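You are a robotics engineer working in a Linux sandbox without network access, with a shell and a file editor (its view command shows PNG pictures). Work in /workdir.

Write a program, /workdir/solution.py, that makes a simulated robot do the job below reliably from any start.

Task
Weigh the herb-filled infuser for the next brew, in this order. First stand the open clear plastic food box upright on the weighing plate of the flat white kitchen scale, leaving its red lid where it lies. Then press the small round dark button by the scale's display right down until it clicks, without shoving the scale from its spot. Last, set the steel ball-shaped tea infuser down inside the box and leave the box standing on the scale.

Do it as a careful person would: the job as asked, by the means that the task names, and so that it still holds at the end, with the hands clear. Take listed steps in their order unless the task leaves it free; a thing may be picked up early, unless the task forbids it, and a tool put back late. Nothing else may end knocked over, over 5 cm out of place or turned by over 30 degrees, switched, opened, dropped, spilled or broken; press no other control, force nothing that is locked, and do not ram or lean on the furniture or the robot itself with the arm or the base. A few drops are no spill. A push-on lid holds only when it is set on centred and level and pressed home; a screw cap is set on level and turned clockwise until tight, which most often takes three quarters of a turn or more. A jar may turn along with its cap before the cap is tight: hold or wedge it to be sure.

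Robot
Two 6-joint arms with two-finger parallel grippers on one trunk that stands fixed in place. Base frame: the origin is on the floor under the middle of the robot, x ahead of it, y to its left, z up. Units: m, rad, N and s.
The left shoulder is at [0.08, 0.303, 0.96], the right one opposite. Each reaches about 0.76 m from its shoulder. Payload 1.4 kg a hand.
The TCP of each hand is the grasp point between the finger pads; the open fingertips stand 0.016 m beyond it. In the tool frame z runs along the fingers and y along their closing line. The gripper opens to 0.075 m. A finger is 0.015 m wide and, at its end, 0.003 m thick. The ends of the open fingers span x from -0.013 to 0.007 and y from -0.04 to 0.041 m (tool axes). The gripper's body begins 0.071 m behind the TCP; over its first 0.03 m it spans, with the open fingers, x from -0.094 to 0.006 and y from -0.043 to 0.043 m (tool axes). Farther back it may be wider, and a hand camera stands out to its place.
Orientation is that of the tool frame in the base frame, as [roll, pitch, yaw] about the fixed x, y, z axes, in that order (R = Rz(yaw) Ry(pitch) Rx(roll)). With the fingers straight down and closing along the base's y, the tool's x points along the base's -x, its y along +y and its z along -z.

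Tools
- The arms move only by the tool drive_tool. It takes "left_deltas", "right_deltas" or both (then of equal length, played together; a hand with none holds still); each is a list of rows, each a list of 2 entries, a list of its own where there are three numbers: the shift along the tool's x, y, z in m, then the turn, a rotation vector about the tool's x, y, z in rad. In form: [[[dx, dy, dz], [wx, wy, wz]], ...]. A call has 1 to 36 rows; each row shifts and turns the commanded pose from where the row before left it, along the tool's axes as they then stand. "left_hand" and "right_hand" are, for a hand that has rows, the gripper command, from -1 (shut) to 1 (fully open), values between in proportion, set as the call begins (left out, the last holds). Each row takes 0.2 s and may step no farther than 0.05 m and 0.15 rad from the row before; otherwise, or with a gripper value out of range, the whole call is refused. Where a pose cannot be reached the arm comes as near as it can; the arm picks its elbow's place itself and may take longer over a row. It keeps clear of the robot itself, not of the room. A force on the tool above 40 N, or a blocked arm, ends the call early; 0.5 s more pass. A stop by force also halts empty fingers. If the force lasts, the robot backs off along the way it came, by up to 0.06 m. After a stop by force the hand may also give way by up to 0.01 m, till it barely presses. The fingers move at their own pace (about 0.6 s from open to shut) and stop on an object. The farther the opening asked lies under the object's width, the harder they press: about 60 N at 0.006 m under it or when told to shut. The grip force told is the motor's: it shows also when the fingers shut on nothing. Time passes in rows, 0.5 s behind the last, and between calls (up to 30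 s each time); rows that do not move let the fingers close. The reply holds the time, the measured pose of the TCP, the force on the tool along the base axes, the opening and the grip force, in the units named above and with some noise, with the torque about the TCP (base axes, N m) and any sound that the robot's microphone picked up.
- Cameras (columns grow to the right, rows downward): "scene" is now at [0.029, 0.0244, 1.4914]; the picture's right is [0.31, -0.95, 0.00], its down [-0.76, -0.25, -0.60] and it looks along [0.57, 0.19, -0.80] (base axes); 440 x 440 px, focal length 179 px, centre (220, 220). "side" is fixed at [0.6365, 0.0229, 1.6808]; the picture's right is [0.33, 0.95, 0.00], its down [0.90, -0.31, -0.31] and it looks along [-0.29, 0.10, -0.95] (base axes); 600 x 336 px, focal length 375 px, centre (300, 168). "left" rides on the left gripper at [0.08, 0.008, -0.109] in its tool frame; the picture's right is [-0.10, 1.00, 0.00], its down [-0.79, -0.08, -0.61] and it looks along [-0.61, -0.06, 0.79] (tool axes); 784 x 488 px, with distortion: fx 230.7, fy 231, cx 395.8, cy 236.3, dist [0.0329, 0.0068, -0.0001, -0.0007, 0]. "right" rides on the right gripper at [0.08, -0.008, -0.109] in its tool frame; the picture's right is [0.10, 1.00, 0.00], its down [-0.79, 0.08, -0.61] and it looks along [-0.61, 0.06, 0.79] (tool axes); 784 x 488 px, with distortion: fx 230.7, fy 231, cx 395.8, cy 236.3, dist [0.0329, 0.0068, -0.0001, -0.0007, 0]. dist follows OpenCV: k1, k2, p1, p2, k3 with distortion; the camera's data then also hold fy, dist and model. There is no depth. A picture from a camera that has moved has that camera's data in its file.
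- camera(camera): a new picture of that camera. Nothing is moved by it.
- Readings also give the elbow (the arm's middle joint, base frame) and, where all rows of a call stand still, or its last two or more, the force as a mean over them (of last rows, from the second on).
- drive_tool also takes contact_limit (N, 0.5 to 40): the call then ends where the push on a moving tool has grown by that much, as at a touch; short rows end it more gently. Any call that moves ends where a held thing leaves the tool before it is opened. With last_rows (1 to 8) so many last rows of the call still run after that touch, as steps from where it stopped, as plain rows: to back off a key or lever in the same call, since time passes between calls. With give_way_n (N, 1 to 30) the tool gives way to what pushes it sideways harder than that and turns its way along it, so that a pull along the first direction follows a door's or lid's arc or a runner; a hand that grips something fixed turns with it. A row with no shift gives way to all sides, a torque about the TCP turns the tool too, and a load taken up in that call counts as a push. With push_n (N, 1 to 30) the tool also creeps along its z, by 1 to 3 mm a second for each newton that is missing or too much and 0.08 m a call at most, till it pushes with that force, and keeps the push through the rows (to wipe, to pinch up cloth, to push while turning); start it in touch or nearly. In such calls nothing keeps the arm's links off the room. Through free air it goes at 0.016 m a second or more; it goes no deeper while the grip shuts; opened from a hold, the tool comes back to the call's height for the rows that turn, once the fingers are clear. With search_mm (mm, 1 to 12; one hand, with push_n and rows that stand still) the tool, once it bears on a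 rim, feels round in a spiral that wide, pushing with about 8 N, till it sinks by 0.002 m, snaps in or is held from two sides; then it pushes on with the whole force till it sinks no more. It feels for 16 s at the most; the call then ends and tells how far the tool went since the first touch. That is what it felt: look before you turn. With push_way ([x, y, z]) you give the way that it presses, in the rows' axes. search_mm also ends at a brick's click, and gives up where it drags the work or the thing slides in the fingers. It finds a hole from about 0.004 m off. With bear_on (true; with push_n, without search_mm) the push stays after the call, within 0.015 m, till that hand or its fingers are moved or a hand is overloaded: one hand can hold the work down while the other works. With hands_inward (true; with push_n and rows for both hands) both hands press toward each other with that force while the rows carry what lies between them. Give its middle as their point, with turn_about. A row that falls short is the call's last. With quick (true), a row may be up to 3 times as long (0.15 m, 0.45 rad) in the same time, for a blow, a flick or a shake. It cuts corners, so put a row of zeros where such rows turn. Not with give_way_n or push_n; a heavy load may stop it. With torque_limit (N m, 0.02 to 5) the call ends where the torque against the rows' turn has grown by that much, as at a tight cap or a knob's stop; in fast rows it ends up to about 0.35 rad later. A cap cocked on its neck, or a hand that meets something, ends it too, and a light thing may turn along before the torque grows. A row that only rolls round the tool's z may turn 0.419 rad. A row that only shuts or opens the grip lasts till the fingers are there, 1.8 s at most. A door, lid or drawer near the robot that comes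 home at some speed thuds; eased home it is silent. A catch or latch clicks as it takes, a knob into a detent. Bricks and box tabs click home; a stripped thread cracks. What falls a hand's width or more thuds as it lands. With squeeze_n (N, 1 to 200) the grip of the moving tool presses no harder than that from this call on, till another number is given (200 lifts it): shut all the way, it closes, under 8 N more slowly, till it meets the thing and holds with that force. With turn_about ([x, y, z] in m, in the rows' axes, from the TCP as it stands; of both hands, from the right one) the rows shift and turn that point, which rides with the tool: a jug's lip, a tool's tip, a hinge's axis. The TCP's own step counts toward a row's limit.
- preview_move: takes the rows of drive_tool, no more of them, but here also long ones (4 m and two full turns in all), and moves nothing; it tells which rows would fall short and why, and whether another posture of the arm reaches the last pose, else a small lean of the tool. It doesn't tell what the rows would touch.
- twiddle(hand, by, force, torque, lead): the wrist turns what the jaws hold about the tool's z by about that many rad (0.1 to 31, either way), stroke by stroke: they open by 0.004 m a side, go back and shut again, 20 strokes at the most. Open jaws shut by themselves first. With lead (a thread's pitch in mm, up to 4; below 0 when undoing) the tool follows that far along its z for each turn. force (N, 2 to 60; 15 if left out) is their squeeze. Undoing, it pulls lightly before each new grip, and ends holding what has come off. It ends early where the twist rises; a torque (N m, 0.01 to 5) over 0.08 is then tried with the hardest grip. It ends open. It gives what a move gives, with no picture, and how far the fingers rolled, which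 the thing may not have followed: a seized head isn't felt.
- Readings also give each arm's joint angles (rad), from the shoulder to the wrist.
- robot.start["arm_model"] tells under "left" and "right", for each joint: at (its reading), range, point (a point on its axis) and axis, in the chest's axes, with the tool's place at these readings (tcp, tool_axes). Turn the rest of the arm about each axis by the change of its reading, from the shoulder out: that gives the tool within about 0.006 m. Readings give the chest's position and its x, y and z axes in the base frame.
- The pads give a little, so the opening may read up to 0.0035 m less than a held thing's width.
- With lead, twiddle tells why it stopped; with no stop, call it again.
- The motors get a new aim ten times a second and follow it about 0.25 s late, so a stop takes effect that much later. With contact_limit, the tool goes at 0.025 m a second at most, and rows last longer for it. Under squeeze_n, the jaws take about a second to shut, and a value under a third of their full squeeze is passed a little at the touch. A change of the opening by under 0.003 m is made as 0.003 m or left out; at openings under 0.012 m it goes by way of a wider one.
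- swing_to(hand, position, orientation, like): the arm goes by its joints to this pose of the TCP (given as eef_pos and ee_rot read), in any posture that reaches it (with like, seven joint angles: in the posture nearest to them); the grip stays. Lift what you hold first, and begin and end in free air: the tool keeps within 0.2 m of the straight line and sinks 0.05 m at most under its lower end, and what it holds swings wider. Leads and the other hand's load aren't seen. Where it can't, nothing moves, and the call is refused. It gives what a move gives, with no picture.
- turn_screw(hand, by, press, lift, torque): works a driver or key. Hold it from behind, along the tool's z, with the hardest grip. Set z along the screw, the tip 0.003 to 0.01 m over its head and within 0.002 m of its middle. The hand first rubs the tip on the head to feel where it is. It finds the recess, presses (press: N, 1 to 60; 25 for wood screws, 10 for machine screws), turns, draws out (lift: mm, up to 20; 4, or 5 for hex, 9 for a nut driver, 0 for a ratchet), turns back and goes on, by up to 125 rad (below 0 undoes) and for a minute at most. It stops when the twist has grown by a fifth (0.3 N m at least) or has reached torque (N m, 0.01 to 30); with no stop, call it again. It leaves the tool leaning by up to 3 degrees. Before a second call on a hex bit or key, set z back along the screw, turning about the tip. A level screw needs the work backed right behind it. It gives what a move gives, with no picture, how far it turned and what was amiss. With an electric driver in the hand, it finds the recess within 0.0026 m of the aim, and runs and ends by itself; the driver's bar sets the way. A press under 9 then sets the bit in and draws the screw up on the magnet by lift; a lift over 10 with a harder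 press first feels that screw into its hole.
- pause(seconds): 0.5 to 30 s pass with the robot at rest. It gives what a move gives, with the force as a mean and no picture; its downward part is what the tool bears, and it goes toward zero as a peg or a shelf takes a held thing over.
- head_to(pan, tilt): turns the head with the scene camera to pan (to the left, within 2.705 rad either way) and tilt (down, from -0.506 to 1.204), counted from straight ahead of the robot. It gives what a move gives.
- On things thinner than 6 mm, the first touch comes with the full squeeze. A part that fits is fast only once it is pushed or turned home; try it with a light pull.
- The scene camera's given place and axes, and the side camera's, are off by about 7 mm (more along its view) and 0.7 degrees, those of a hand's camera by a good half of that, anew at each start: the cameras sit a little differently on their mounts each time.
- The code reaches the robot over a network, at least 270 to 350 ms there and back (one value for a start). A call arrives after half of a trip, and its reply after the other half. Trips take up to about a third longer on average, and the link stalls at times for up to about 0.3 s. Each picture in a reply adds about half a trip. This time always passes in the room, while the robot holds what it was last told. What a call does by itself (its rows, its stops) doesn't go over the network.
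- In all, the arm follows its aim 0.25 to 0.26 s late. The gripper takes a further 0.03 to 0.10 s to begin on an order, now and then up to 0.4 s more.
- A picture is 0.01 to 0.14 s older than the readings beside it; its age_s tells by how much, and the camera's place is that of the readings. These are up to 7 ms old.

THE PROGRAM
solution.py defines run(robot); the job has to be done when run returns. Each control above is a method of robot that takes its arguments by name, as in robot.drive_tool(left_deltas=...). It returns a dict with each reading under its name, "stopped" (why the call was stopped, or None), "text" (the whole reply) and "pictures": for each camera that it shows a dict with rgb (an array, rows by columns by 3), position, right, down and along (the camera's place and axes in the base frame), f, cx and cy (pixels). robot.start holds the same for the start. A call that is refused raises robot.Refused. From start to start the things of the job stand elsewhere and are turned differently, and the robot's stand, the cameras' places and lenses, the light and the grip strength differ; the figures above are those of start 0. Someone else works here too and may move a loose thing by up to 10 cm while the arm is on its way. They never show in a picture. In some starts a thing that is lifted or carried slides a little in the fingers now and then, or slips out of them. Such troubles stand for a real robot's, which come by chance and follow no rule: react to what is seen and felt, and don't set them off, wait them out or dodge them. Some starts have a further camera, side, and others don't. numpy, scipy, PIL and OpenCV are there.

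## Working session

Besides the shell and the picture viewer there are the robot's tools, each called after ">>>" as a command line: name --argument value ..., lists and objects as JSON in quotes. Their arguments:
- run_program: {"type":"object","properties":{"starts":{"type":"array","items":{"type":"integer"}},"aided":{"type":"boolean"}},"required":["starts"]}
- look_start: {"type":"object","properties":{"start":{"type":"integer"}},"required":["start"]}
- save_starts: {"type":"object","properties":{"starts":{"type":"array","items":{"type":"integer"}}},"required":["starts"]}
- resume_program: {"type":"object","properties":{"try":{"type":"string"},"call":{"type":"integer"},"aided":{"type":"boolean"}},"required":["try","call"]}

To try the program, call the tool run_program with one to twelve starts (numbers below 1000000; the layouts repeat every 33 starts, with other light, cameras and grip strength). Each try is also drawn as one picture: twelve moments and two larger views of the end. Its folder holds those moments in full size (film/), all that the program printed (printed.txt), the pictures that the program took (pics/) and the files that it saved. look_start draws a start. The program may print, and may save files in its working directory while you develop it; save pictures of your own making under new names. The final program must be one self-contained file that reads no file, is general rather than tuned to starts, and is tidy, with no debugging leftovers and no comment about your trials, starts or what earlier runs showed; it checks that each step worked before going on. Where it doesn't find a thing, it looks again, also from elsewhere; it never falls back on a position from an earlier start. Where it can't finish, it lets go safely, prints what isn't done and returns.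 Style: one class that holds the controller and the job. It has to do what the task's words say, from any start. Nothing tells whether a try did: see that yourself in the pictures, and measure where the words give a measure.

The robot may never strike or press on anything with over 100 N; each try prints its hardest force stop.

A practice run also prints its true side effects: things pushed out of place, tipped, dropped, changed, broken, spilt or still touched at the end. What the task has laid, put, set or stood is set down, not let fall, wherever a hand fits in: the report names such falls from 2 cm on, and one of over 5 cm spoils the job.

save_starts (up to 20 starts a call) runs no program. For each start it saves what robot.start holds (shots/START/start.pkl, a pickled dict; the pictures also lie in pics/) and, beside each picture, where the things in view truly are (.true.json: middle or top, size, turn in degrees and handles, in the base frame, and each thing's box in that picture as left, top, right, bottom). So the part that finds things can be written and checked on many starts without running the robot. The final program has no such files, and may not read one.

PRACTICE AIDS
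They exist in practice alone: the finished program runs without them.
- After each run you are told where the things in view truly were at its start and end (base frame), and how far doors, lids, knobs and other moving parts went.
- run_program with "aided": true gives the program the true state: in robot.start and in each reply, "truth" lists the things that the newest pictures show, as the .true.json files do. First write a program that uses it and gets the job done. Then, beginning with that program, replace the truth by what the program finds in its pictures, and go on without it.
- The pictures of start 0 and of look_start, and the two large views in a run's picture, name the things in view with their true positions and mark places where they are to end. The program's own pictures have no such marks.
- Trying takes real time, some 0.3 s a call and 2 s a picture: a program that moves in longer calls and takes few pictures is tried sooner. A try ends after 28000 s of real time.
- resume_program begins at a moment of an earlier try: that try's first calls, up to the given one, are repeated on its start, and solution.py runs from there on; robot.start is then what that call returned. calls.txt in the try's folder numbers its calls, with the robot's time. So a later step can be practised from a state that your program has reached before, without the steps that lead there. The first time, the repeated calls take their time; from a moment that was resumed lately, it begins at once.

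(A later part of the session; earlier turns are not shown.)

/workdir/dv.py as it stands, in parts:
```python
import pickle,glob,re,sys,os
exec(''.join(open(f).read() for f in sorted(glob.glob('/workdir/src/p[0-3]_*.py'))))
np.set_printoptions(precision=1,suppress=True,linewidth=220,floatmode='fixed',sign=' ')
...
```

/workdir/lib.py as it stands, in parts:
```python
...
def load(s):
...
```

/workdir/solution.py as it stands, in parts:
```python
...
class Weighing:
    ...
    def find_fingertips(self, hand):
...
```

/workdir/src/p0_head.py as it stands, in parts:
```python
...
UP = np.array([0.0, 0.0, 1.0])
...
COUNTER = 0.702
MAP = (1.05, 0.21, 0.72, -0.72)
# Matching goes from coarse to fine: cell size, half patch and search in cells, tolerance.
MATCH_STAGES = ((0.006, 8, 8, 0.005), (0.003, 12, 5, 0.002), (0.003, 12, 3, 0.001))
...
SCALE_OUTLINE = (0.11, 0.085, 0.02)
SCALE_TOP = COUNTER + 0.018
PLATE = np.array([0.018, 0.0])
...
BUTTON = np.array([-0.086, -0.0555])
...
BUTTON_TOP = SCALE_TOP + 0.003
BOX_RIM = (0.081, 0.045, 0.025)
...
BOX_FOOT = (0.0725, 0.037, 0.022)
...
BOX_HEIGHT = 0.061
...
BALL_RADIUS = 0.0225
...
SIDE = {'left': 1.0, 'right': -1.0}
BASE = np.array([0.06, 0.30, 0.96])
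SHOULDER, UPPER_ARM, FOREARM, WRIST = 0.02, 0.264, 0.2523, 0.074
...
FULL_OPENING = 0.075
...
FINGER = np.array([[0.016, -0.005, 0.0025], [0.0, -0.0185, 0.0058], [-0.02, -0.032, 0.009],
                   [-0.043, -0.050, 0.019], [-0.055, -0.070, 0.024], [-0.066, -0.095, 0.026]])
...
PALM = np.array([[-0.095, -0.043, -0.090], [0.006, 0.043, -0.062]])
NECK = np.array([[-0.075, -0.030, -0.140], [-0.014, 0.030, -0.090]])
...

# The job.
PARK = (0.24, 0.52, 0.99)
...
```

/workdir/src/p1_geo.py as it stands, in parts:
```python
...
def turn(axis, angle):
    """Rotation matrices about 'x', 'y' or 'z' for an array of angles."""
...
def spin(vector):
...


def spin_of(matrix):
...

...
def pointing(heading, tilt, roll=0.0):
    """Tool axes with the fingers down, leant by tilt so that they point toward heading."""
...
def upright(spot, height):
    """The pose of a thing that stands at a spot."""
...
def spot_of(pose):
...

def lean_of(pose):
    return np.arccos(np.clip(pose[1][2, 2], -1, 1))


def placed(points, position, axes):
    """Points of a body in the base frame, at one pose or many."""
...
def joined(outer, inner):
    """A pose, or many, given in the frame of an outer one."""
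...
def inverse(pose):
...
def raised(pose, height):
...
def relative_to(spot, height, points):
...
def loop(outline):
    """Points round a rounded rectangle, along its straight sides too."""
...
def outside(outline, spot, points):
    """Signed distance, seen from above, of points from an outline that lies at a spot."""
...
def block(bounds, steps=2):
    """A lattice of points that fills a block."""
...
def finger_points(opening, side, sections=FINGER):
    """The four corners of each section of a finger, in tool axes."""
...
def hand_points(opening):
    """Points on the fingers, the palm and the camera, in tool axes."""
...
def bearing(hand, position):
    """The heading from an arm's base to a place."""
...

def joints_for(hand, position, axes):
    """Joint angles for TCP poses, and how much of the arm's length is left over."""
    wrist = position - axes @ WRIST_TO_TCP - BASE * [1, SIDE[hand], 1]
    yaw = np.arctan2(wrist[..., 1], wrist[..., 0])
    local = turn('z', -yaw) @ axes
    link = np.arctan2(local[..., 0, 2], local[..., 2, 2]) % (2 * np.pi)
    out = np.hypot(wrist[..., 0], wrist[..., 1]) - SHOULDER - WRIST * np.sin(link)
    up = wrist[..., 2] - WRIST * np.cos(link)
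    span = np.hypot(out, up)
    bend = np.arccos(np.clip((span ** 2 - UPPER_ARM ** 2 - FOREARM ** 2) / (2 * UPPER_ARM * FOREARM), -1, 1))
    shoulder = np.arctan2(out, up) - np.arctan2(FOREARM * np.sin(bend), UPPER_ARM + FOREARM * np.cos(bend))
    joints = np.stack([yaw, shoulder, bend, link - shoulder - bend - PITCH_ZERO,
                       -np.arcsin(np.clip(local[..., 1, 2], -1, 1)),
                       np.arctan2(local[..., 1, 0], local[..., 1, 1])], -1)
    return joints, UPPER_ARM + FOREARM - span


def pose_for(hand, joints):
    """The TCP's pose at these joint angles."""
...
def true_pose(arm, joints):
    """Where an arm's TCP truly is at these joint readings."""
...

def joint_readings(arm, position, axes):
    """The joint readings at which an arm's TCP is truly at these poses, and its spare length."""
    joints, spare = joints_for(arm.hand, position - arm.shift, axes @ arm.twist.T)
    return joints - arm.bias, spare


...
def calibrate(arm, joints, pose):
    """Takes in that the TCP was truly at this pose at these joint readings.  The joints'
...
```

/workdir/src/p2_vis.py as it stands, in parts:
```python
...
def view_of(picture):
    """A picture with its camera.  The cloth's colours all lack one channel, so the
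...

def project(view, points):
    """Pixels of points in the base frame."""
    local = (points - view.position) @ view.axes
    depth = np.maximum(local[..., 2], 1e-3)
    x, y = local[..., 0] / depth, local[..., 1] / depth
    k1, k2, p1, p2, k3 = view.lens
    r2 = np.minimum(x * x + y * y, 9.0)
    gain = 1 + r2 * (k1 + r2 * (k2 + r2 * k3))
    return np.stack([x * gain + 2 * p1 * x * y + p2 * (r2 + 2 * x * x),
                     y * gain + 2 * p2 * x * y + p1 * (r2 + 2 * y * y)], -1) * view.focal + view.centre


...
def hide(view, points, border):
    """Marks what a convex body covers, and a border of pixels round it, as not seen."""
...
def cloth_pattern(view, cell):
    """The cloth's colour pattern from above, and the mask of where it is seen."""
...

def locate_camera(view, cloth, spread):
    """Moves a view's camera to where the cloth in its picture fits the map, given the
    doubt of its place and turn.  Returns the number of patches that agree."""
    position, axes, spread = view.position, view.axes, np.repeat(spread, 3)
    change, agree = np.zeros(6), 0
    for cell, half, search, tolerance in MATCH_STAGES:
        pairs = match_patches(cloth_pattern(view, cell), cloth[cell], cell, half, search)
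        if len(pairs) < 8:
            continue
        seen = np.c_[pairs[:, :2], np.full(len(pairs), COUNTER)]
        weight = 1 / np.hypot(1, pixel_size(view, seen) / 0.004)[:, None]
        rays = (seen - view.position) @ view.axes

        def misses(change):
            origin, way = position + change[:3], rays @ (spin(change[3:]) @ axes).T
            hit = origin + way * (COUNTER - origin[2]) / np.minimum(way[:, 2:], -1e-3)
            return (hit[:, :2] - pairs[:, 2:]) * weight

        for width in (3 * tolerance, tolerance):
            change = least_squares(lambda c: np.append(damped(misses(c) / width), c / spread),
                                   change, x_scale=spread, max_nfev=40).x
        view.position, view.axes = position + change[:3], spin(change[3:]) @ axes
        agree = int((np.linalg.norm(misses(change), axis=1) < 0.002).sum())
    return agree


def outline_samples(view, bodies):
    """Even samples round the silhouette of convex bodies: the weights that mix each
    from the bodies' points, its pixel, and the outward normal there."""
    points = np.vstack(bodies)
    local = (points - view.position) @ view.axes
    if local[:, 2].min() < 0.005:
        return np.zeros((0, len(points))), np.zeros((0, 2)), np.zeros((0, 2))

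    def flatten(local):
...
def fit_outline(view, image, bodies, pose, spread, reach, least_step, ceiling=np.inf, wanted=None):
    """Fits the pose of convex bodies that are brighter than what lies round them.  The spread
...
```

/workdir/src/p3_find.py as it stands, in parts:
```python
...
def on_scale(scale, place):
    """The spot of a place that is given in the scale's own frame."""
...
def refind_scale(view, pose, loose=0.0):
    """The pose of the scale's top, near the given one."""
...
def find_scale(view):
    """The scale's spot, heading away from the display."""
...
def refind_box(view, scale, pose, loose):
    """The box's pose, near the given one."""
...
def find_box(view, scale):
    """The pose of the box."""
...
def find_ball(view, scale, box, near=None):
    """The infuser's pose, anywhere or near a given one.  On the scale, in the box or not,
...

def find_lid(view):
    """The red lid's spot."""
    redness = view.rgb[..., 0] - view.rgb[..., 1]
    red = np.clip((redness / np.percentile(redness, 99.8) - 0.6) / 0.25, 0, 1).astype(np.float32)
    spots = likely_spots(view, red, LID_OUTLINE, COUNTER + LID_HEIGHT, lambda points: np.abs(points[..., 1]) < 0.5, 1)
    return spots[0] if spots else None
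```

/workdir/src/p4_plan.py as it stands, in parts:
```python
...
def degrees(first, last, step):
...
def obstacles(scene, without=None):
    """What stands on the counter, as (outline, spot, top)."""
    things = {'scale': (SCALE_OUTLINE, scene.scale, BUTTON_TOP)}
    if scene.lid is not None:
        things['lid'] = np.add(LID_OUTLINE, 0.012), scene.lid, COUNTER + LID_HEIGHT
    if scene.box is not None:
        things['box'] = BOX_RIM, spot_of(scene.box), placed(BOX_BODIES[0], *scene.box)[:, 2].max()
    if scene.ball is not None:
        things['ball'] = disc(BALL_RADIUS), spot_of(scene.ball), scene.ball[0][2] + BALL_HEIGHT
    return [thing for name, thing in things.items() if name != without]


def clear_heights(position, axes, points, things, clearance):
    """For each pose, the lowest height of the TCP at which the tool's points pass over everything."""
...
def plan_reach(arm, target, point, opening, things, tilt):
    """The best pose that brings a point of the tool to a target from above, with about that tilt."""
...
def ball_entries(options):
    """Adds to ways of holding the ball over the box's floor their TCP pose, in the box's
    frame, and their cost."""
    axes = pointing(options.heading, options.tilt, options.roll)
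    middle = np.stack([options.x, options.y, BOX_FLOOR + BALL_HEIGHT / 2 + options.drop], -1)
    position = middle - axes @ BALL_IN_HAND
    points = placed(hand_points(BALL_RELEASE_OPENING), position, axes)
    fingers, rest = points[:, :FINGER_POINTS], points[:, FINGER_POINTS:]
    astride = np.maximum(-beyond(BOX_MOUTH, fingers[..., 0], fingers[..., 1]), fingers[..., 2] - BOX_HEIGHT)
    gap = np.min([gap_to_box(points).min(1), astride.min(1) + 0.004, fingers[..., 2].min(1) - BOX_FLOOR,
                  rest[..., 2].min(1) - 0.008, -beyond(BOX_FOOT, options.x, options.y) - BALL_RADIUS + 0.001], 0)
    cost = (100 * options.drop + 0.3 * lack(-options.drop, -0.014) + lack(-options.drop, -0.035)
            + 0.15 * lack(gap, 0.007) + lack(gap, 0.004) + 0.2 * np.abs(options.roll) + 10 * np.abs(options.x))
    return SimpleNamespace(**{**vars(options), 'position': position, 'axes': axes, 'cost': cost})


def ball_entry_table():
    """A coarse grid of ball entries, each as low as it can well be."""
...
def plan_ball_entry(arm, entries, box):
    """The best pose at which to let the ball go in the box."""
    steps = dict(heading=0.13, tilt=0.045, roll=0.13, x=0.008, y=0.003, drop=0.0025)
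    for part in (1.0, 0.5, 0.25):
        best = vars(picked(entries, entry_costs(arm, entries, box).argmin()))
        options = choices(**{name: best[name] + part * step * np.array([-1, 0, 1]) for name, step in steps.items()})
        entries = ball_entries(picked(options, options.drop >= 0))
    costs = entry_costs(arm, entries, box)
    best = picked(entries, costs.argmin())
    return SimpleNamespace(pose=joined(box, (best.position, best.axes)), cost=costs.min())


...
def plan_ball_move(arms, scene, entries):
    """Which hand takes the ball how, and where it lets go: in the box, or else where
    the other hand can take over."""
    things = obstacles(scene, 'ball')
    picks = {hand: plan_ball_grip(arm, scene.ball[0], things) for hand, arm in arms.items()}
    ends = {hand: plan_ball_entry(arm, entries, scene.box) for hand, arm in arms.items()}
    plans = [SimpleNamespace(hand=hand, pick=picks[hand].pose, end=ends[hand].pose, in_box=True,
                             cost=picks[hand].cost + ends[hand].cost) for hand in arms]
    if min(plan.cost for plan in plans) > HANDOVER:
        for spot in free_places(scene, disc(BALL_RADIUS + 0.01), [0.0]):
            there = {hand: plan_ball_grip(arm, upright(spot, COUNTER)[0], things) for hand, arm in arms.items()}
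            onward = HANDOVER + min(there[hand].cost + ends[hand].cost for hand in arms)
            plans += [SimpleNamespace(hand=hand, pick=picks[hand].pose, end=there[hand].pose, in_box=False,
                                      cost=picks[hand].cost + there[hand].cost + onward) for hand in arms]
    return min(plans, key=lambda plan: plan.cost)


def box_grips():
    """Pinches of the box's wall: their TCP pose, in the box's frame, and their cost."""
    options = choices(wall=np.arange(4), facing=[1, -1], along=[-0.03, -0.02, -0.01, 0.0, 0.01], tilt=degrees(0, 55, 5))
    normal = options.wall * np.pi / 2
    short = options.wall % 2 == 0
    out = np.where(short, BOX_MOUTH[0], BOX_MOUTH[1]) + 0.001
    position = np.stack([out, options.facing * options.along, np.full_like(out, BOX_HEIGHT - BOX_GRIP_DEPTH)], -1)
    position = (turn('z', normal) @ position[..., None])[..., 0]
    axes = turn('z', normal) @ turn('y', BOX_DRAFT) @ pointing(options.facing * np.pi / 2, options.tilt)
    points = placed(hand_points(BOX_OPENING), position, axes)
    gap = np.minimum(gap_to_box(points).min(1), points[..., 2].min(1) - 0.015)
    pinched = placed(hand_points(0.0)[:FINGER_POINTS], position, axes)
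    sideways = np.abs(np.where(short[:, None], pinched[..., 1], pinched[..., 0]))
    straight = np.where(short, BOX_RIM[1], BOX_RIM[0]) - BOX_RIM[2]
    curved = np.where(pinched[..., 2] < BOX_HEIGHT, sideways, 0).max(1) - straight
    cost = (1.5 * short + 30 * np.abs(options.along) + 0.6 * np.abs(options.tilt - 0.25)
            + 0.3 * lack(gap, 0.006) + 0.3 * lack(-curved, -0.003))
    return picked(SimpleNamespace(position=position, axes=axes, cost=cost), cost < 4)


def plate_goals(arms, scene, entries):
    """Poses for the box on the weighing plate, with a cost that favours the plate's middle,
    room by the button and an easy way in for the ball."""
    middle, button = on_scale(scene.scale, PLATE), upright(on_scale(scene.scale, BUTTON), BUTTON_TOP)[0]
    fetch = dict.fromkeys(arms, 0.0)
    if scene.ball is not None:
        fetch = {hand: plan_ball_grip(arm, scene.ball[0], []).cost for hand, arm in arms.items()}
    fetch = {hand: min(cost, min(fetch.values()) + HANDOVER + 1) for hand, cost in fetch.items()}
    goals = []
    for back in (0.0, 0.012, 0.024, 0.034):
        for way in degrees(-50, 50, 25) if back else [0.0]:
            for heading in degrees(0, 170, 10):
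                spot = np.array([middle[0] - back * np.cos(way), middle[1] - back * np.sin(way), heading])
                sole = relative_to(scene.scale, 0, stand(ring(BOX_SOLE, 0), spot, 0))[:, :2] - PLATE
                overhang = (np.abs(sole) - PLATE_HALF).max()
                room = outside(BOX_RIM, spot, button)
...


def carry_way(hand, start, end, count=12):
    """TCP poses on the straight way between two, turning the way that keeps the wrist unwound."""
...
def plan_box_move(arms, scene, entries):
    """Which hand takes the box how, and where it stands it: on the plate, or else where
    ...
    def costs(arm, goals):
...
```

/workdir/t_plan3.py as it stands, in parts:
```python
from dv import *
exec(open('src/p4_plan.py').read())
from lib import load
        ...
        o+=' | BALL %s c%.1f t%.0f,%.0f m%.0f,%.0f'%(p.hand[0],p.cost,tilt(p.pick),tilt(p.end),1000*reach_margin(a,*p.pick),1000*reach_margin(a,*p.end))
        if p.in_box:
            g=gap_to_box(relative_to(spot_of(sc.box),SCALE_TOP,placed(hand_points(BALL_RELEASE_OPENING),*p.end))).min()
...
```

```bash
cd /workdir; python3 - <<'EOF'
s=open('src/p1_geo.py').read()
s=s.replace('''def joints_for(hand, position, axes):
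    """Joint angles for TCP poses, and how much of the arm's length is left over."""''','''def joints_for(hand, position, axes, least_spare=0.0):
    """Joint angles for TCP poses, and how much of the arm's length is left over.  Where
    that is under the least, the angles are those of a pose that falls short."""''')
s=s.replace('''    span = np.hypot(out, up)
    bend = np.arccos(np.clip((span ** 2''','''    spare = UPPER_ARM + FOREARM - np.hypot(out, up)
    span = UPPER_ARM + FOREARM - np.maximum(spare, least_spare)
    bend = np.arccos(np.clip((span ** 2''')
s=s.replace("    return joints, UPPER_ARM + FOREARM - span\n","    return joints, spare\n")
s=s.replace('''def joint_readings(arm, position, axes):
    """The joint readings at which an arm's TCP is truly at these poses, and its spare length."""
    joints, spare = joints_for(arm.hand, position - arm.shift, axes @ arm.twist.T)
    return joints - arm.bias, spare
''','''def joint_readings(arm, position, axes):
    """The joint readings at which an arm's TCP is truly at these poses, and its spare length."""
    joints, spare = joints_for(arm.hand, position - arm.shift, axes @ arm.twist.T)
    return joints - arm.bias, spare
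''')
s=s.replace('''def lean_of(''','''def apart(pose, other):
    return np.linalg.norm(pose[0] - other[0])


def lean_of(''')
open('src/p1_geo.py','w').write(s)
s=open('src/p2_vis.py').read()
s=s.replace('''def project(view''','''def seen_from(view, camera):
    """The same picture, with its camera at another pose."""
    return SimpleNamespace(**{**vars(view), 'position': camera[0], 'axes': camera[1]})


def project(view''')
open('src/p2_vis.py','w').write(s)
s=open('src/p3_find.py').read()
s=s.replace('''def find_lid(view):''','''def find_fingertips(view, opening):
    """In a view whose frame is the tool, how far off their nominal place the fingertips are seen."""
    fingers = [finger_points(opening, side, FINGER[:3]) for side in (1, -1)]
    shade = cv2.GaussianBlur(2.5 * view.rgb.max(2) - 1.5 * view.pale, (0, 0), 0.7)
    fit = fit_outline(view, -np.minimum(shade, 160), fingers, (np.zeros(3), np.eye(3)), [0.005] * 3 + [0] * 3, 12, 8,
                      wanted=1.0 * (np.vstack(fingers)[:, 2] > FINGER[2, 0]))
    return fit.pose[0] if fit.match > 0.7 else None


def find_lid(view):''')
open('src/p3_find.py','w').write(s)
s=open('src/p4_plan.py').read()
s=s.replace("    return SimpleNamespace(pose=joined(box, (best.position, best.axes)), cost=costs.min())","    return SimpleNamespace(pose=joined(box, (best.position, best.axes)), entries=entries, cost=costs.min())")
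s=s.replace("end=ends[hand].pose, in_box=True,","end=ends[hand].pose, entries=ends[hand].entries,").replace("end=there[hand].pose, in_box=False,","end=there[hand].pose, entries=None,")
s=s.replace('''    """Which hand takes the ball how, and where it lets go: in the box, or else where
    the other hand can take over."""''','''    """Which hand takes the ball how, and where it lets go: in the box (with the entries
    near the chosen one), or else where the other hand can take over."""''')
s=s.replace('''    things = {'scale': (SCALE_OUTLINE, scene.scale, BUTTON_TOP)}
''','''    things = {}
    if scene.scale is not None:
        things['scale'] = SCALE_OUTLINE, scene.scale, BUTTON_TOP
''')
open('src/p4_plan.py','w').write(s)
s=open('src/p0_head.py').read()
s=s[:s.index('# The job.')]+'''# Moving.  The soft arm hangs about SAG under its aim after a rise, and shakes when stretched out.
SAG = 0.012
LEAST_SPARE = 0.007
PARK = (0.24, 0.52, 0.99)
HEAD_TILT = 0.95
LOOKOUTS = (('left', (0.57, 0.28)), ('right', (0.53, -0.25)), ('left', (0.62, 0.0)), ('right', (0.62, 0.0)))

# The job.  A grip has the opening to come and leave with, the squeeze, and the widths that mean a hold.
BOX_GRIP = SimpleNamespace(opening=0.04, squeeze=20, widths=(0.002, 0.013))
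BOX_GRIP_DEPTH = 0.012
BOX_DRAFT = 0.06
BALL_GRIP = SimpleNamespace(opening=0.054, squeeze=25, widths=(0.031, 0.05))
BALL_IN_HAND = np.array([-0.001, 0.0, 0.007])
PRESS_POINT = np.array([0.004, 0.0, 0.016])
HANDOVER = 3.0
HOPELESS = 35.0
MOST_ROUNDS = 16
MOST_TROUBLES = 8
'''
s=s.replace("# Matching goes","# White is about this much brighter than the cloth's strongest channel.\nWHITE_TO_CLOTH = 1.5\n# Matching goes")
open('src/p0_head.py','w').write(s)
s=open('src/p4_plan.py').read().replace('BALL_RELEASE_OPENING','BALL_GRIP.opening').replace('BOX_OPENING','BOX_GRIP.opening')
open('src/p4_plan.py','w').write(s)
s=open('t_plan3.py').read().replace('BALL_RELEASE_OPENING','BALL_GRIP.opening').replace('p.in_box','p.entries')
open('t_plan3.py','w').write(s)
EOF
cat > src/p5_ctl.py <<'EOF'


# ---------------------------------------------------------------- the robot at work

class Weighing:
    """Drives the two arms through the job.  Each round clears the view, takes stock of the
    counter and does the first step that is still missing; a step that goes wrong raises
    RuntimeError, and the next round goes on from whatever is then seen."""

    def __init__(self, robot):
        self.robot = robot
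        # Per arm: its pose as read and as commanded (aim), the camera's pose on the tool (mount),
        # how far off that camera sees the fingertips (tips), and the calibration.
        self.arms = {hand: SimpleNamespace(hand=hand, read=None, aim=None, opening=None, mount=None, tips=None,
                                           bias=np.zeros(6), shift=np.zeros(3), twist=np.eye(3), sightings=[])
                     for hand in SIDE}
        self.take_in(robot.start)
        for arm in self.arms.values():
            arm.aim = arm.read
        self.scene = SimpleNamespace(cloth=None, scale=None, box=None, ball=None, lid=None, filled=False)
        self.entries = ball_entry_table()
        self.load = None
        self.missed = {}
        self.calibrated = self.tared = self.ball_left_in_box = False

    # ------------------------------------------------------------ moving

    def take_in(self, reply):
        for hand, arm in self.arms.items():
            if f'{hand}_eef_pos' in reply:
                axes = Rotation.from_euler('xyz', reply[f'{hand}_ee_rot']).as_matrix()
                arm.read = np.array(reply[f'{hand}_eef_pos'], float), axes
                arm.opening = reply[f'{hand}_gripper_width']
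        return reply

    @staticmethod
    def pose(arm):
        """Where the TCP truly is."""
        return true_pose(arm, joints_for(arm.hand, *arm.read)[0])

    def steer(self, arm, aims, step, opening=None, **options):
        """Takes the commanded pose straight from aim to aim, by at most step a row."""
        if opening is not None:
            options[f'{arm.hand}_hand'] = float(2 * opening / FULL_OPENING - 1)
        position, axes = arm.aim
        rows = []
        for aim in aims:
            goal, goal_axes = pose_for(arm.hand, joints_for(arm.hand, *aim, LEAST_SPARE)[0])
            way, rotation = goal - position, spin_of(axes.T @ goal_axes)
            count = int(max(np.linalg.norm(way) / step, np.linalg.norm(rotation) / min(5 * step, 0.14))) + 1
            for _ in range(count):
                rows.append([(way @ axes / count).tolist(), (rotation / count).tolist()])
                axes = axes @ spin(rotation / count)
            position = goal
        for first in range(0, len(rows), 36):
            reply = self.take_in(self.robot.drive_tool(**{f'{arm.hand}_deltas': rows[first:first + 36]}, **options))
            if reply['stopped']:
                arm.aim = arm.read
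                raise RuntimeError(f"the {arm.hand} arm stopped: {reply['stopped']}")
        arm.aim = position, axes
        return reply

    def drive(self, arm, poses, step, **options):
        """Moves the hand through true poses."""
        return self.steer(arm, [pose_for(arm.hand, joint_readings(arm, *pose)[0]) for pose in poses], step, **options)

    def nudge(self, arm, way, step=0.012):
        return self.steer(arm, [(arm.aim[0] + way, arm.aim[1])], step)

    def set_fingers(self, arm, opening, **options):
        options[f'{arm.hand}_hand'] = float(2 * opening / FULL_OPENING - 1)
        self.take_in(self.robot.drive_tool(**{f'{arm.hand}_deltas': [[[0.0] * 3, [0.0] * 3]]}, **options))

    def settle(self, arm, pose):
        """Moves on until the soft joints have really brought the hand there."""
        for _ in range(3):
            miss = pose[0] - self.pose(arm)[0]
            if np.linalg.norm(miss) > 0.0025:
                self.nudge(arm, 0.85 * miss, 0.008)

    def reach(self, arm, pose):
        self.drive(arm, [pose], 0.012)
        self.settle(arm, pose)

    def rise(self, arm, height):
        """Goes straight up until the hand is really that high."""
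        for _ in range(3):
            short = height - self.pose(arm)[0][2]
            if short > 0.004:
                self.nudge(arm, (short + max(arm.read[0][2] - arm.aim[0][2] + SAG, 0)) * UP)

    def follow(self, arm, way, points, things, clearance, step, **options):
        """Takes the hand along a way, or as far above it as its points need to pass over the
        things.  It stays low until the first of them comes."""
        position, axes = way
        lowest = clear_heights(position, axes, points, things, clearance)
        climb = np.argmax(lowest > max(lowest[0], position[0, 2]) + 0.01)
        for leg in [slice(0, climb), slice(climb - 1, None)] if climb > 2 else [slice(None)]:
            level = lowest[leg].max()
            self.rise(arm, level)
            above = np.maximum(position[leg], [-np.inf, -np.inf, level + SAG / 3])
            self.drive(arm, list(zip(above, axes[leg]))[1:], step, **options)

    def travel(self, arm, pose, opening):
        """Takes the empty hand a long way, by the joints."""
        ends = joints_for(arm.hand, *arm.read)[0], joint_readings(arm, *pose)[0]
        poses = [true_pose(arm, joints) for joints in np.linspace(*ends, int(np.abs(ends[1] - ends[0]).max() / 0.1) + 2)]
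        way = [np.array(part) for part in zip(*poses)]
        self.follow(arm, way, hand_points(FULL_OPENING), obstacles(self.scene), 0.035, 0.045, opening=opening)

    def park(self, arm):
        """Takes the hand out of the way and out of the head camera's view."""
        park = np.array(PARK) * [1, SIDE[arm.hand], 1], pointing(0.5 * SIDE[arm.hand], 0.0)
        if apart(arm.read, park) > 0.04:
            self.rise(arm, SCALE_TOP + BOX_HEIGHT + 0.04)
            self.travel(arm, true_pose(arm, joints_for(arm.hand, *park)[0]), FULL_OPENING)
            arm.aim = arm.read

    # ------------------------------------------------------------ looking

    def picture(self, camera):
        return view_of(self.robot.camera(camera=camera)['pictures'][camera])

    def look(self, arm):
        """A picture from the hand.  Where it shows enough cloth, it also calibrates the arm."""
        view = self.picture(arm.hand)
        if arm.mount is None:
            arm.mount = joined(inverse(arm.read), (view.position, view.axes))
        arm.read = joined((view.position, view.axes), inverse(arm.mount))
        if arm.tips is None and arm.opening > FULL_OPENING - 0.002:
            arm.tips = find_fingertips(seen_from(view, arm.mount), arm.opening)
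        mount = arm.mount if arm.tips is None else (arm.mount[0] - arm.tips, arm.mount[1])
        fingers = [finger_points(arm.opening, side, FINGER[k:k + 2]) for side in (1, -1) for k in range(len(FINGER) - 1)]
        for part, border in [(part, 7) for part in fingers] + [(block(PALM, 5), 12), (block(NECK, 3), 12)]:
            hide(seen_from(view, mount), part, border)
        view = seen_from(view, joined(self.pose(arm), mount))
        camera = locate_camera(view, self.scene.cloth, (0.006, 0.025) if arm.sightings else (0.015, 0.08))
        view.loose = 0.4 if camera is None else 0.15
        if camera is None:
            return view
        calibrate(arm, joints_for(arm.hand, *arm.read)[0], joined(camera, inverse(mount)))
        return seen_from(view, camera)

    def look_out(self, arm, place):
        """A picture from high over the near side of a place."""
        base = BASE[:2] * [1, SIDE[arm.hand]]
        distance = np.linalg.norm(place - base)
        position = np.append(base + (place - base) * min(distance - 0.1, 0.55) / distance, COUNTER + 0.16)
        self.travel(arm, (position, pointing(bearing(arm.hand, position), 0.45)), FULL_OPENING)
        view = self.look(arm)
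        self.park(arm)
        return view

    def find_missing(self, view):
        """Adds to the scene what it lacks and the view shows; tells whether it is then complete."""
        scene = self.scene
        if scene.scale is None:
            scene.scale = find_scale(view)
        if scene.scale is None:
            return False
        if scene.box is None:
            scene.box = find_box(view, scene.scale)
        if scene.ball is None:
            scene.ball = find_ball(view, scene.scale, scene.box)
        return scene.box is not None and scene.ball is not None

    def survey(self):
        """Takes stock of the counter with the head camera, and with the hands' where that isn't enough."""
        if self.scene.cloth is None:
            self.take_in(self.robot.head_to(pan=0.0, tilt=HEAD_TILT))
        view = self.picture('scene')
        self.scene = scene = SimpleNamespace(cloth={cell: cloth_pattern(view, cell) for cell in (0.006, 0.003)},
                                             scale=None, box=None, ball=None, lid=find_lid(view), filled=False)
        for hand, place in LOOKOUTS:
            if self.find_missing(view):
                break
            view = self.look_out(self.arms[hand], np.array(place))
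        if self.find_missing(view):
            scene.filled = self.ball_left_in_box = bool(outside(BOX_FOOT, spot_of(scene.box), scene.ball[0]) < 0)
            scene.ball = None if scene.filled else scene.ball

    def home_in(self, arm, name, thing, refind, pose_at, height):
        """Steers the hand by its camera to that height over its pose at a thing, and returns that
        pose.  A thing that the hand misses has been moved, unless the head has since seen it there again."""
        surveyed = thing
        for count in range(4):
            found = refind(self.look(arm), thing)
            if not arm.sightings:
                raise RuntimeError(f'the {arm.hand} hand cannot tell where it is')
            if found is not None:
                thing = found
            elif count and not (name in self.missed and apart(self.missed[name], surveyed) < 0.01):
                self.missed[name] = surveyed
                raise RuntimeError(f'the {name} is not where it was seen')
            goal = pose_at(thing)
            if count and apart(self.pose(arm), raised(goal, height)) < 0.008:
                break
            self.reach(arm, raised(goal, height))
        return goal

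    # ------------------------------------------------------------ handling

    def go_down(self, arm, pose):
        """Goes straight down to a pose, in two stages so as to stay over it."""
        self.reach(arm, raised(pose, 0.025))
        self.settle(arm, pose)
        if apart(self.pose(arm), pose) > 0.012:
            raise RuntimeError(f'something is in the way of the {arm.hand} hand')

    def holds(self):
        low, high = self.load.grip.widths
        return low < self.load.arm.opening < high

    def take(self, arm, name, pose, grip, points):
        """Goes down and grips a thing, whose points are given in the tool's axes."""
        self.go_down(arm, pose)
        before = arm.opening
        self.set_fingers(arm, 0.0, squeeze_n=grip.squeeze)
        self.load = SimpleNamespace(arm=arm, name=name, home=pose, grip=grip,
                                    points=np.vstack([points, hand_points(arm.opening)]))
        if not self.holds():
            self.load = None
            self.set_fingers(arm, before)
            raise RuntimeError(f'the grip missed the {name}')

    def check_hold(self):
        if not self.holds():
            raise RuntimeError(f'the {self.load.name} slipped out')

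    def carry(self, pose):
        """Carries the load to straight over a pose."""
        arm, things = self.load.arm, obstacles(self.scene, self.load.name)
        self.follow(arm, carry_way(arm.hand, self.pose(arm), pose), self.load.points, things, 0.026, 0.03)
        self.check_hold()

    def let_go(self):
        arm, opening = self.load.arm, self.load.grip.opening
        self.check_hold()
        for _ in range(3):
            self.set_fingers(arm, opening)
            if arm.opening > opening - 0.004:
                break
        self.load = None

    def set_down(self, pose):
        """Lowers the load until it rests with a light push, and lets go."""
        self.reach(self.load.arm, raised(pose, 0.004))
        self.nudge(self.load.arm, -0.010 * UP, 0.005)
        self.let_go()

    def withdraw(self):
        """Puts back whatever is still held and parks both hands."""
        if self.load is not None and self.holds():
            self.carry(self.load.home)
            self.set_down(self.load.home)
        self.load = None
        for arm in sorted(self.arms.values(), key=lambda arm: -SIDE[arm.hand] * arm.read[0][1]):
            self.park(arm)

    # ------------------------------------------------------------ the steps

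    def calibrate_arms(self):
        """Learns each arm's errors, folded and stretched out, so that plans keep within its true reach."""
        for arm in self.arms.values():
            self.look(arm)
            self.look_out(arm, self.scene.scale[:2])
        self.calibrated = True

    def move_box(self):
        scene = self.scene
        plan = plan_box_move(self.arms, scene, self.entries)
        if plan.cost > HOPELESS:
            raise RuntimeError('the box cannot be brought to the plate')
        arm, leaning = self.arms[plan.hand], float(lean_of(scene.box) > 0.03)
        self.tared = self.tared and self.ball_left_in_box
        self.travel(arm, raised(joined(scene.box, plan.grip), 0.09), BOX_GRIP.opening)
        pick = self.home_in(arm, 'box', scene.box,
                            lambda view, box: refind_box(view, scene.scale, box, max(view.loose, leaning)),
                            lambda box: joined(box, plan.grip), 0.05)
        self.take(arm, 'box', pick, BOX_GRIP, placed(loop(BOX_RIM), *inverse(plan.grip)))
        end = joined(plan.goal, plan.grip)
        self.carry(end)
        if on_plate(plan.goal, scene.scale):
            scale = upright(scene.scale, SCALE_TOP)
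            at_scale = joined(inverse(scale), end)
            end = self.home_in(arm, 'scale', scale, lambda view, top: refind_scale(view, top, view.loose),
                               lambda top: joined(top, at_scale), 0.025)
        self.set_down(end)

    def tare(self):
        scene = self.scene
        button = upright(on_scale(scene.scale, BUTTON), BUTTON_TOP)
        plan = min((plan_reach(arm, button[0], PRESS_POINT, 0.0, obstacles(scene, 'scale'), 0.15)
                    for arm in self.arms.values()), key=lambda plan: plan.cost)
        if plan.cost > HOPELESS:
            raise RuntimeError('the button cannot be reached')
        arm, at_button = self.arms[plan.hand], joined(inverse(button), plan.pose)
        self.travel(arm, raised(plan.pose, 0.08), 0.0)
        touch = self.home_in(arm, 'button', button, refind_button, lambda top: joined(top, at_button), 0.025)
        self.settle(arm, raised(touch, 0.008))
        for _ in range(12):
            aside = (touch[0] - self.pose(arm)[0]) * [1, 1, 0]
            if 'click' in self.nudge(arm, 0.4 * aside - 0.003 * UP)['text']:
                self.nudge(arm, -0.014 * UP, 0.004)
                self.tared = True
                return
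        raise RuntimeError('the button did not click')

    def move_ball(self):
        scene = self.scene
        if scene.ball is None:
            raise RuntimeError('the infuser is nowhere to be seen')
        plan = plan_ball_move(self.arms, scene, self.entries)
        if plan.cost > HOPELESS:
            raise RuntimeError('the infuser cannot be brought to the box')
        arm, grip = self.arms[plan.hand], joined(inverse(scene.ball), plan.pick)
        self.travel(arm, raised(plan.pick, 0.09), FULL_OPENING)
        pick = self.home_in(arm, 'infuser', scene.ball, lambda view, ball: find_ball(view, scene.scale, scene.box, ball),
                            lambda ball: joined(ball, grip), 0.05)
        self.take(arm, 'infuser', pick, BALL_GRIP, BALL_IN_HAND + BALL_RADIUS * np.vstack([np.eye(3), -np.eye(3)]))
        self.carry(plan.end)
        if plan.entries is None:
            self.set_down(plan.end)
            return
        entry = self.home_in(arm, 'box', scene.box, lambda view, box: refind_box(view, scene.scale, box, view.loose),
                             lambda box: plan_ball_entry(arm, plan.entries, box).pose, 0.07)
        self.go_down(arm, entry)
        self.let_go()
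        self.ball_left_in_box = True

    def undone(self):
        """The steps that are not done, as (words, method), in their order."""
        scene = self.scene
        placed_well = scene.box is not None and on_plate(scene.box, scene.scale)
        steps = [('stand the box on the weighing plate', self.move_box, placed_well),
                 ('press the button', self.tare, self.tared),
                 ('set the infuser in the box', self.move_ball, scene.filled)]
        return [(words, method) for words, method, done in steps if not done]

    def work(self):
        troubles = 0
        for count in range(MOST_ROUNDS + 1):
            try:
                self.withdraw()
                self.survey()
                if not self.undone() or count == MOST_ROUNDS or troubles >= MOST_TROUBLES:
                    break
                if self.scene.box is None:
                    raise RuntimeError('the scale or the box is nowhere to be seen')
                (self.undone()[0][1] if self.calibrated else self.calibrate_arms)()
            except (RuntimeError, self.robot.Refused) as trouble:
                print(f'Trouble: {trouble}.')
                troubles += 1
        for words, _ in self.undone():
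            print(f'Not done: {words}.')


def run(robot):
    Weighing(robot).work()
EOF
python3 - <<'EOF'
import os; os.chdir('/workdir')
s=open('src/p2_vis.py').read()
old=s[s.index('def locate_camera'):s.index('def outline_samples')]
new=old.replace('''    """Moves a view's camera to where the cloth in its picture fits the map, given the
    doubt of its place and turn.  Returns the number of patches that agree."""
''','''    """The camera pose at which the cloth in a picture fits the map, given the doubt of the
    view's own place and turn; None if too few patches agree.""" 
'''.replace('""" \n','"""\n')).replace("        view.position, view.axes = position + change[:3], spin(change[3:]) @ axes\n","        view = seen_from(view, (position + change[:3], spin(change[3:]) @ axes))\n").replace("    return agree\n","    return (view.position, view.axes) if agree >= 25 else None\n")
s=s.replace(old,new); open('src/p2_vis.py','w').write(s)
s=open('src/p4_plan.py').read()
s=s.replace("things['ball'] =","things['infuser'] =").replace("obstacles(scene, 'ball')","obstacles(scene, 'infuser')")
s=s.replace('''def plate_goals(''','''def on_plate(box, scale):
    """Whether the box stands upright and well within the weighing plate."""
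    x, y, height = relative_to(on_scale(scale, PLATE), SCALE_TOP, box[0])
    return np.hypot(x, y) < 0.046 and abs(height) < 0.004 and lean_of(box) < 0.03


def plate_goals(''')
open('src/p4_plan.py','w').write(s)
EOF
cat > src/z_dev.py <<'EOF'


import pickle as _pickle, traceback as _tb, time as _time
np.set_printoptions(precision=4, suppress=True, linewidth=220)
_LOG = []; _TR = []; _EV = []; _W = [None]; _P = [None]
def note(*a): _TR.append(' '.join(map(str, a)))
def _mm(p): return None if p is None else (np.asarray(p) * 1000).round().astype(int).tolist()
def _sp(p): return None if p is None else '%s y%.0f l%.1f' % (_mm(p[0]), np.degrees(spot_of(p)[2]), np.degrees(lean_of(p)))
def _tl(p): return '%s t%.0f' % (_mm(p[0]), np.degrees(np.arccos(-p[1][2, 2])))
def _strip(o):
    o = dict(o)
    o['pictures'] = {c: {k: v for k, v in p.items() if k != 'rgb'} for c, p in o.get('pictures', {}).items()}
    return o
class _Proxy:
    def __init__(s, r): s._r = r; s.start = r.start; s.Refused = r.Refused; s.n = 0; s.t = 0
    def __getattr__(s, name):
        f = getattr(s._r, name)
        def g(**k):
            s.n += 1
            try: o = f(**k)
            except s._r.Refused as e:
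                note(s.n, 'REFUSED', name, e); _LOG.append((name, k, str(e))); raise
            _LOG.append((name, k, _strip(o))); s.t = o.get('clock', s.t)
            line = '%d %s' % (s.n, name if name != 'camera' else 'camera ' + k['camera'])
            for h in ('left', 'right'):
                if h + '_deltas' in k:
                    d = np.array(k[h + '_deltas']); a = _W[0].arms[h]
                    rd = np.array(o[h + '_eef_pos']), Rotation.from_euler('xyz', o[h + '_ee_rot']).as_matrix()
                    q, sp = joints_for(h, *rd)
                    line = '%d %s t=%.0f n%d d%.0f %s p=%s sp%.0f F=%s w=%.1f' % (s.n, h[0], o['clock'], len(d), 1000 * np.linalg.norm(d[:, 0], axis=1).sum(), {a: round(b, 2) for a, b in k.items() if 'deltas' not in a} or '', _tl(true_pose(a, q)), sp * 1000, np.round(o[h + '_ft_force']).astype(int).tolist(), 1000 * o[h + '_gripper_width'])
            extra = [l for l in o['text'].split('\n') if not l.startswith(('clock', 'left', 'right', 'chest', 'head', 'truth', 'taken'))] if name != 'camera' else []
            note(line, *[l[:90] for l in extra])
            if name == 'camera' and o.get('truth'):
                note('   T', *['%s %s %s %s;' % (t['name'].split()[-1], _mm(t.get('centre')), t.get('yaw', t.get('now')), t.get('tilt', '')) for t in o['truth'] if t['name'].split()[-1] in ('box', 'infuser', 'scale')])
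            return o
        return g
def _wrap(name, show):
    f = globals()[name]
    def g(*a, **k):
        r = f(*a, **k); t = show(r, *a)
        if t: note('   #', t)
        return r
    globals()[name] = g
_FITS = []
_wrap('fit_thing', lambda r, *a: _FITS.append('s%.2f m%.2f' % (r.seen, r.match)))
def _fits():
    t = ' '.join(_FITS[-3:]); _FITS.clear(); return t
def _miss(n, r):
    if r is None: _EV.append('miss-%s@%d' % (n, _P[0].n))
    return '%s %s %s' % (n, _sp(r), _fits())
_wrap('refind_box', lambda r, *a: _miss('box', r))
_wrap('find_box', lambda r, *a: _miss('BOX', r))
_wrap('find_ball', lambda r, *a: _miss('ball', r))
_wrap('refind_button', lambda r, *a: _miss('button', r))
_wrap('refind_scale', lambda r, *a: _miss('scale', r))
_wrap('find_fingertips', lambda r, *a: 'tips %s' % _mm(r))
_wrap('locate_camera', lambda r, v, *a: (_EV.append('unloc@%d' % _P[0].n) or 'not located') if r is None else 'located %s %s' % (_mm(r[0] - v.position), np.degrees(spin_of(r[1] @ v.axes.T)).round(1)))
_wrap('calibrate', lambda r, a, *b: 'bias %s shift %s' % (np.degrees(a.bias).round(1), _mm(a.shift)) if len(a.sightings) <= 2 else None)
def _pb(r, *a):
    if r.cost > 99: return 'no plan'
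    _EV.append('BOX-%s c%.0f%s%s' % (r.hand[0], r.cost, ' short' * bool(abs(r.grip[0][0]) > .06), ' stage' * bool(r.goal[0][2] < .71))); return 'PLAN box %s c%.1f grip %s goal %s' % (r.hand, r.cost, _tl(r.grip), _sp(r.goal))
_wrap('plan_box_move', _pb)
def _pl(r, *a):
    _EV.append('BALL-%s c%.0f%s' % (r.hand[0], r.cost, ' stage' * (r.entries is None))); return 'PLAN ball %s c%.1f pick %s end %s' % (r.hand, r.cost, _tl(r.pick), _tl(r.end))
_wrap('plan_ball_move', _pl)
_home = Weighing.home_in
def _hm(self, arm, name, *a):
    r = _home(self, arm, name, *a); note('   # goal', name, _tl(r)); return r
Weighing.home_in = _hm
_print = print
def print(*a): note('!!', *a); _EV.append('@%d %s' % (_P[0].n, a[0]))
def run(robot):
    t = _time.process_time(); _P[0] = _Proxy(robot)
    try:
        _W[0] = Weighing(_P[0]); _W[0].work()
    except Exception: _print(_tb.format_exc())
    _print('calls %d t %.0f cpu %.0f |' % (_P[0].n, _P[0].t, _time.process_time() - t), ', '.join(_EV))
    open('trace.txt', 'w').write('\n'.join(_TR) + '\n')
    _pickle.dump((_strip(robot.start), _LOG), open('log.pkl', 'wb'))
EOF
cat > mk.sh <<'EOF'
cd /workdir; cat src/p[0-5]_*.py > final.py; cat final.py src/z_dev.py > solution.py; python3 -c "import solution"
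EOF
sed -i 's/self.take(arm, .box., pick, BOX_GRIP, placed(loop(BOX_RIM), \*inverse(plan.grip)))/&/' src/p5_ctl.py; sh mk.sh; wc -l final.py
```

```text
1351 final.py
```

>>> run_program --starts '[0]' --aided true

```text
start 0: the program ran to its end; ended at 166 s after 91 calls; force stops 0; side effects: none; picture: runs/009_start0/film.png
truly, at the start (base frame, m): food box middle [0.44, 0.355, 0.732], turned 49.0 degrees; kitchen scale pan top [0.512, 0.068, 0.72], turned -92.0 degrees; kitchen scale tare button middle [0.406, 0.017, 0.721], slid to -0.0 (shut 0.0, open 0.002); steel tea infuser middle [0.584, -0.088, 0.72], turned -127.0 degrees; kitchen scale middle [0.494, 0.069, 0.711], turned -92.0 degrees
truly, at the end (base frame, m): food box middle [0.514, 0.063, 0.75], turned -40.0 degrees; kitchen scale pan top [0.512, 0.068, 0.72], turned -92.0 degrees; kitchen scale tare button middle [0.406, 0.017, 0.721], slid to -0.0 (shut 0.0, open 0.002); steel tea infuser middle [0.522, 0.073, 0.743], turned -113.0 degrees; kitchen scale middle [0.494, 0.069, 0.711], turned -92.0 degrees
truly, parts that move: kitchen scale tare button slides from 0 (shut) to 2 (open) mm: -0 at the start, -0 to 2 on the way, -0 at the end; second counter drawer slides from 0 (shut) to 415 (open) mm: 0 at the start, 0 to 0 on the way, 0 at the end; left stock cupboard door turns from 0 (shut) to 108 (open) degrees: 0 at the start, 0 to 0 on the way, 0 at the end
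calls 91 t 165 cpu 15 | BOX-l c0, BALL-r c0
```

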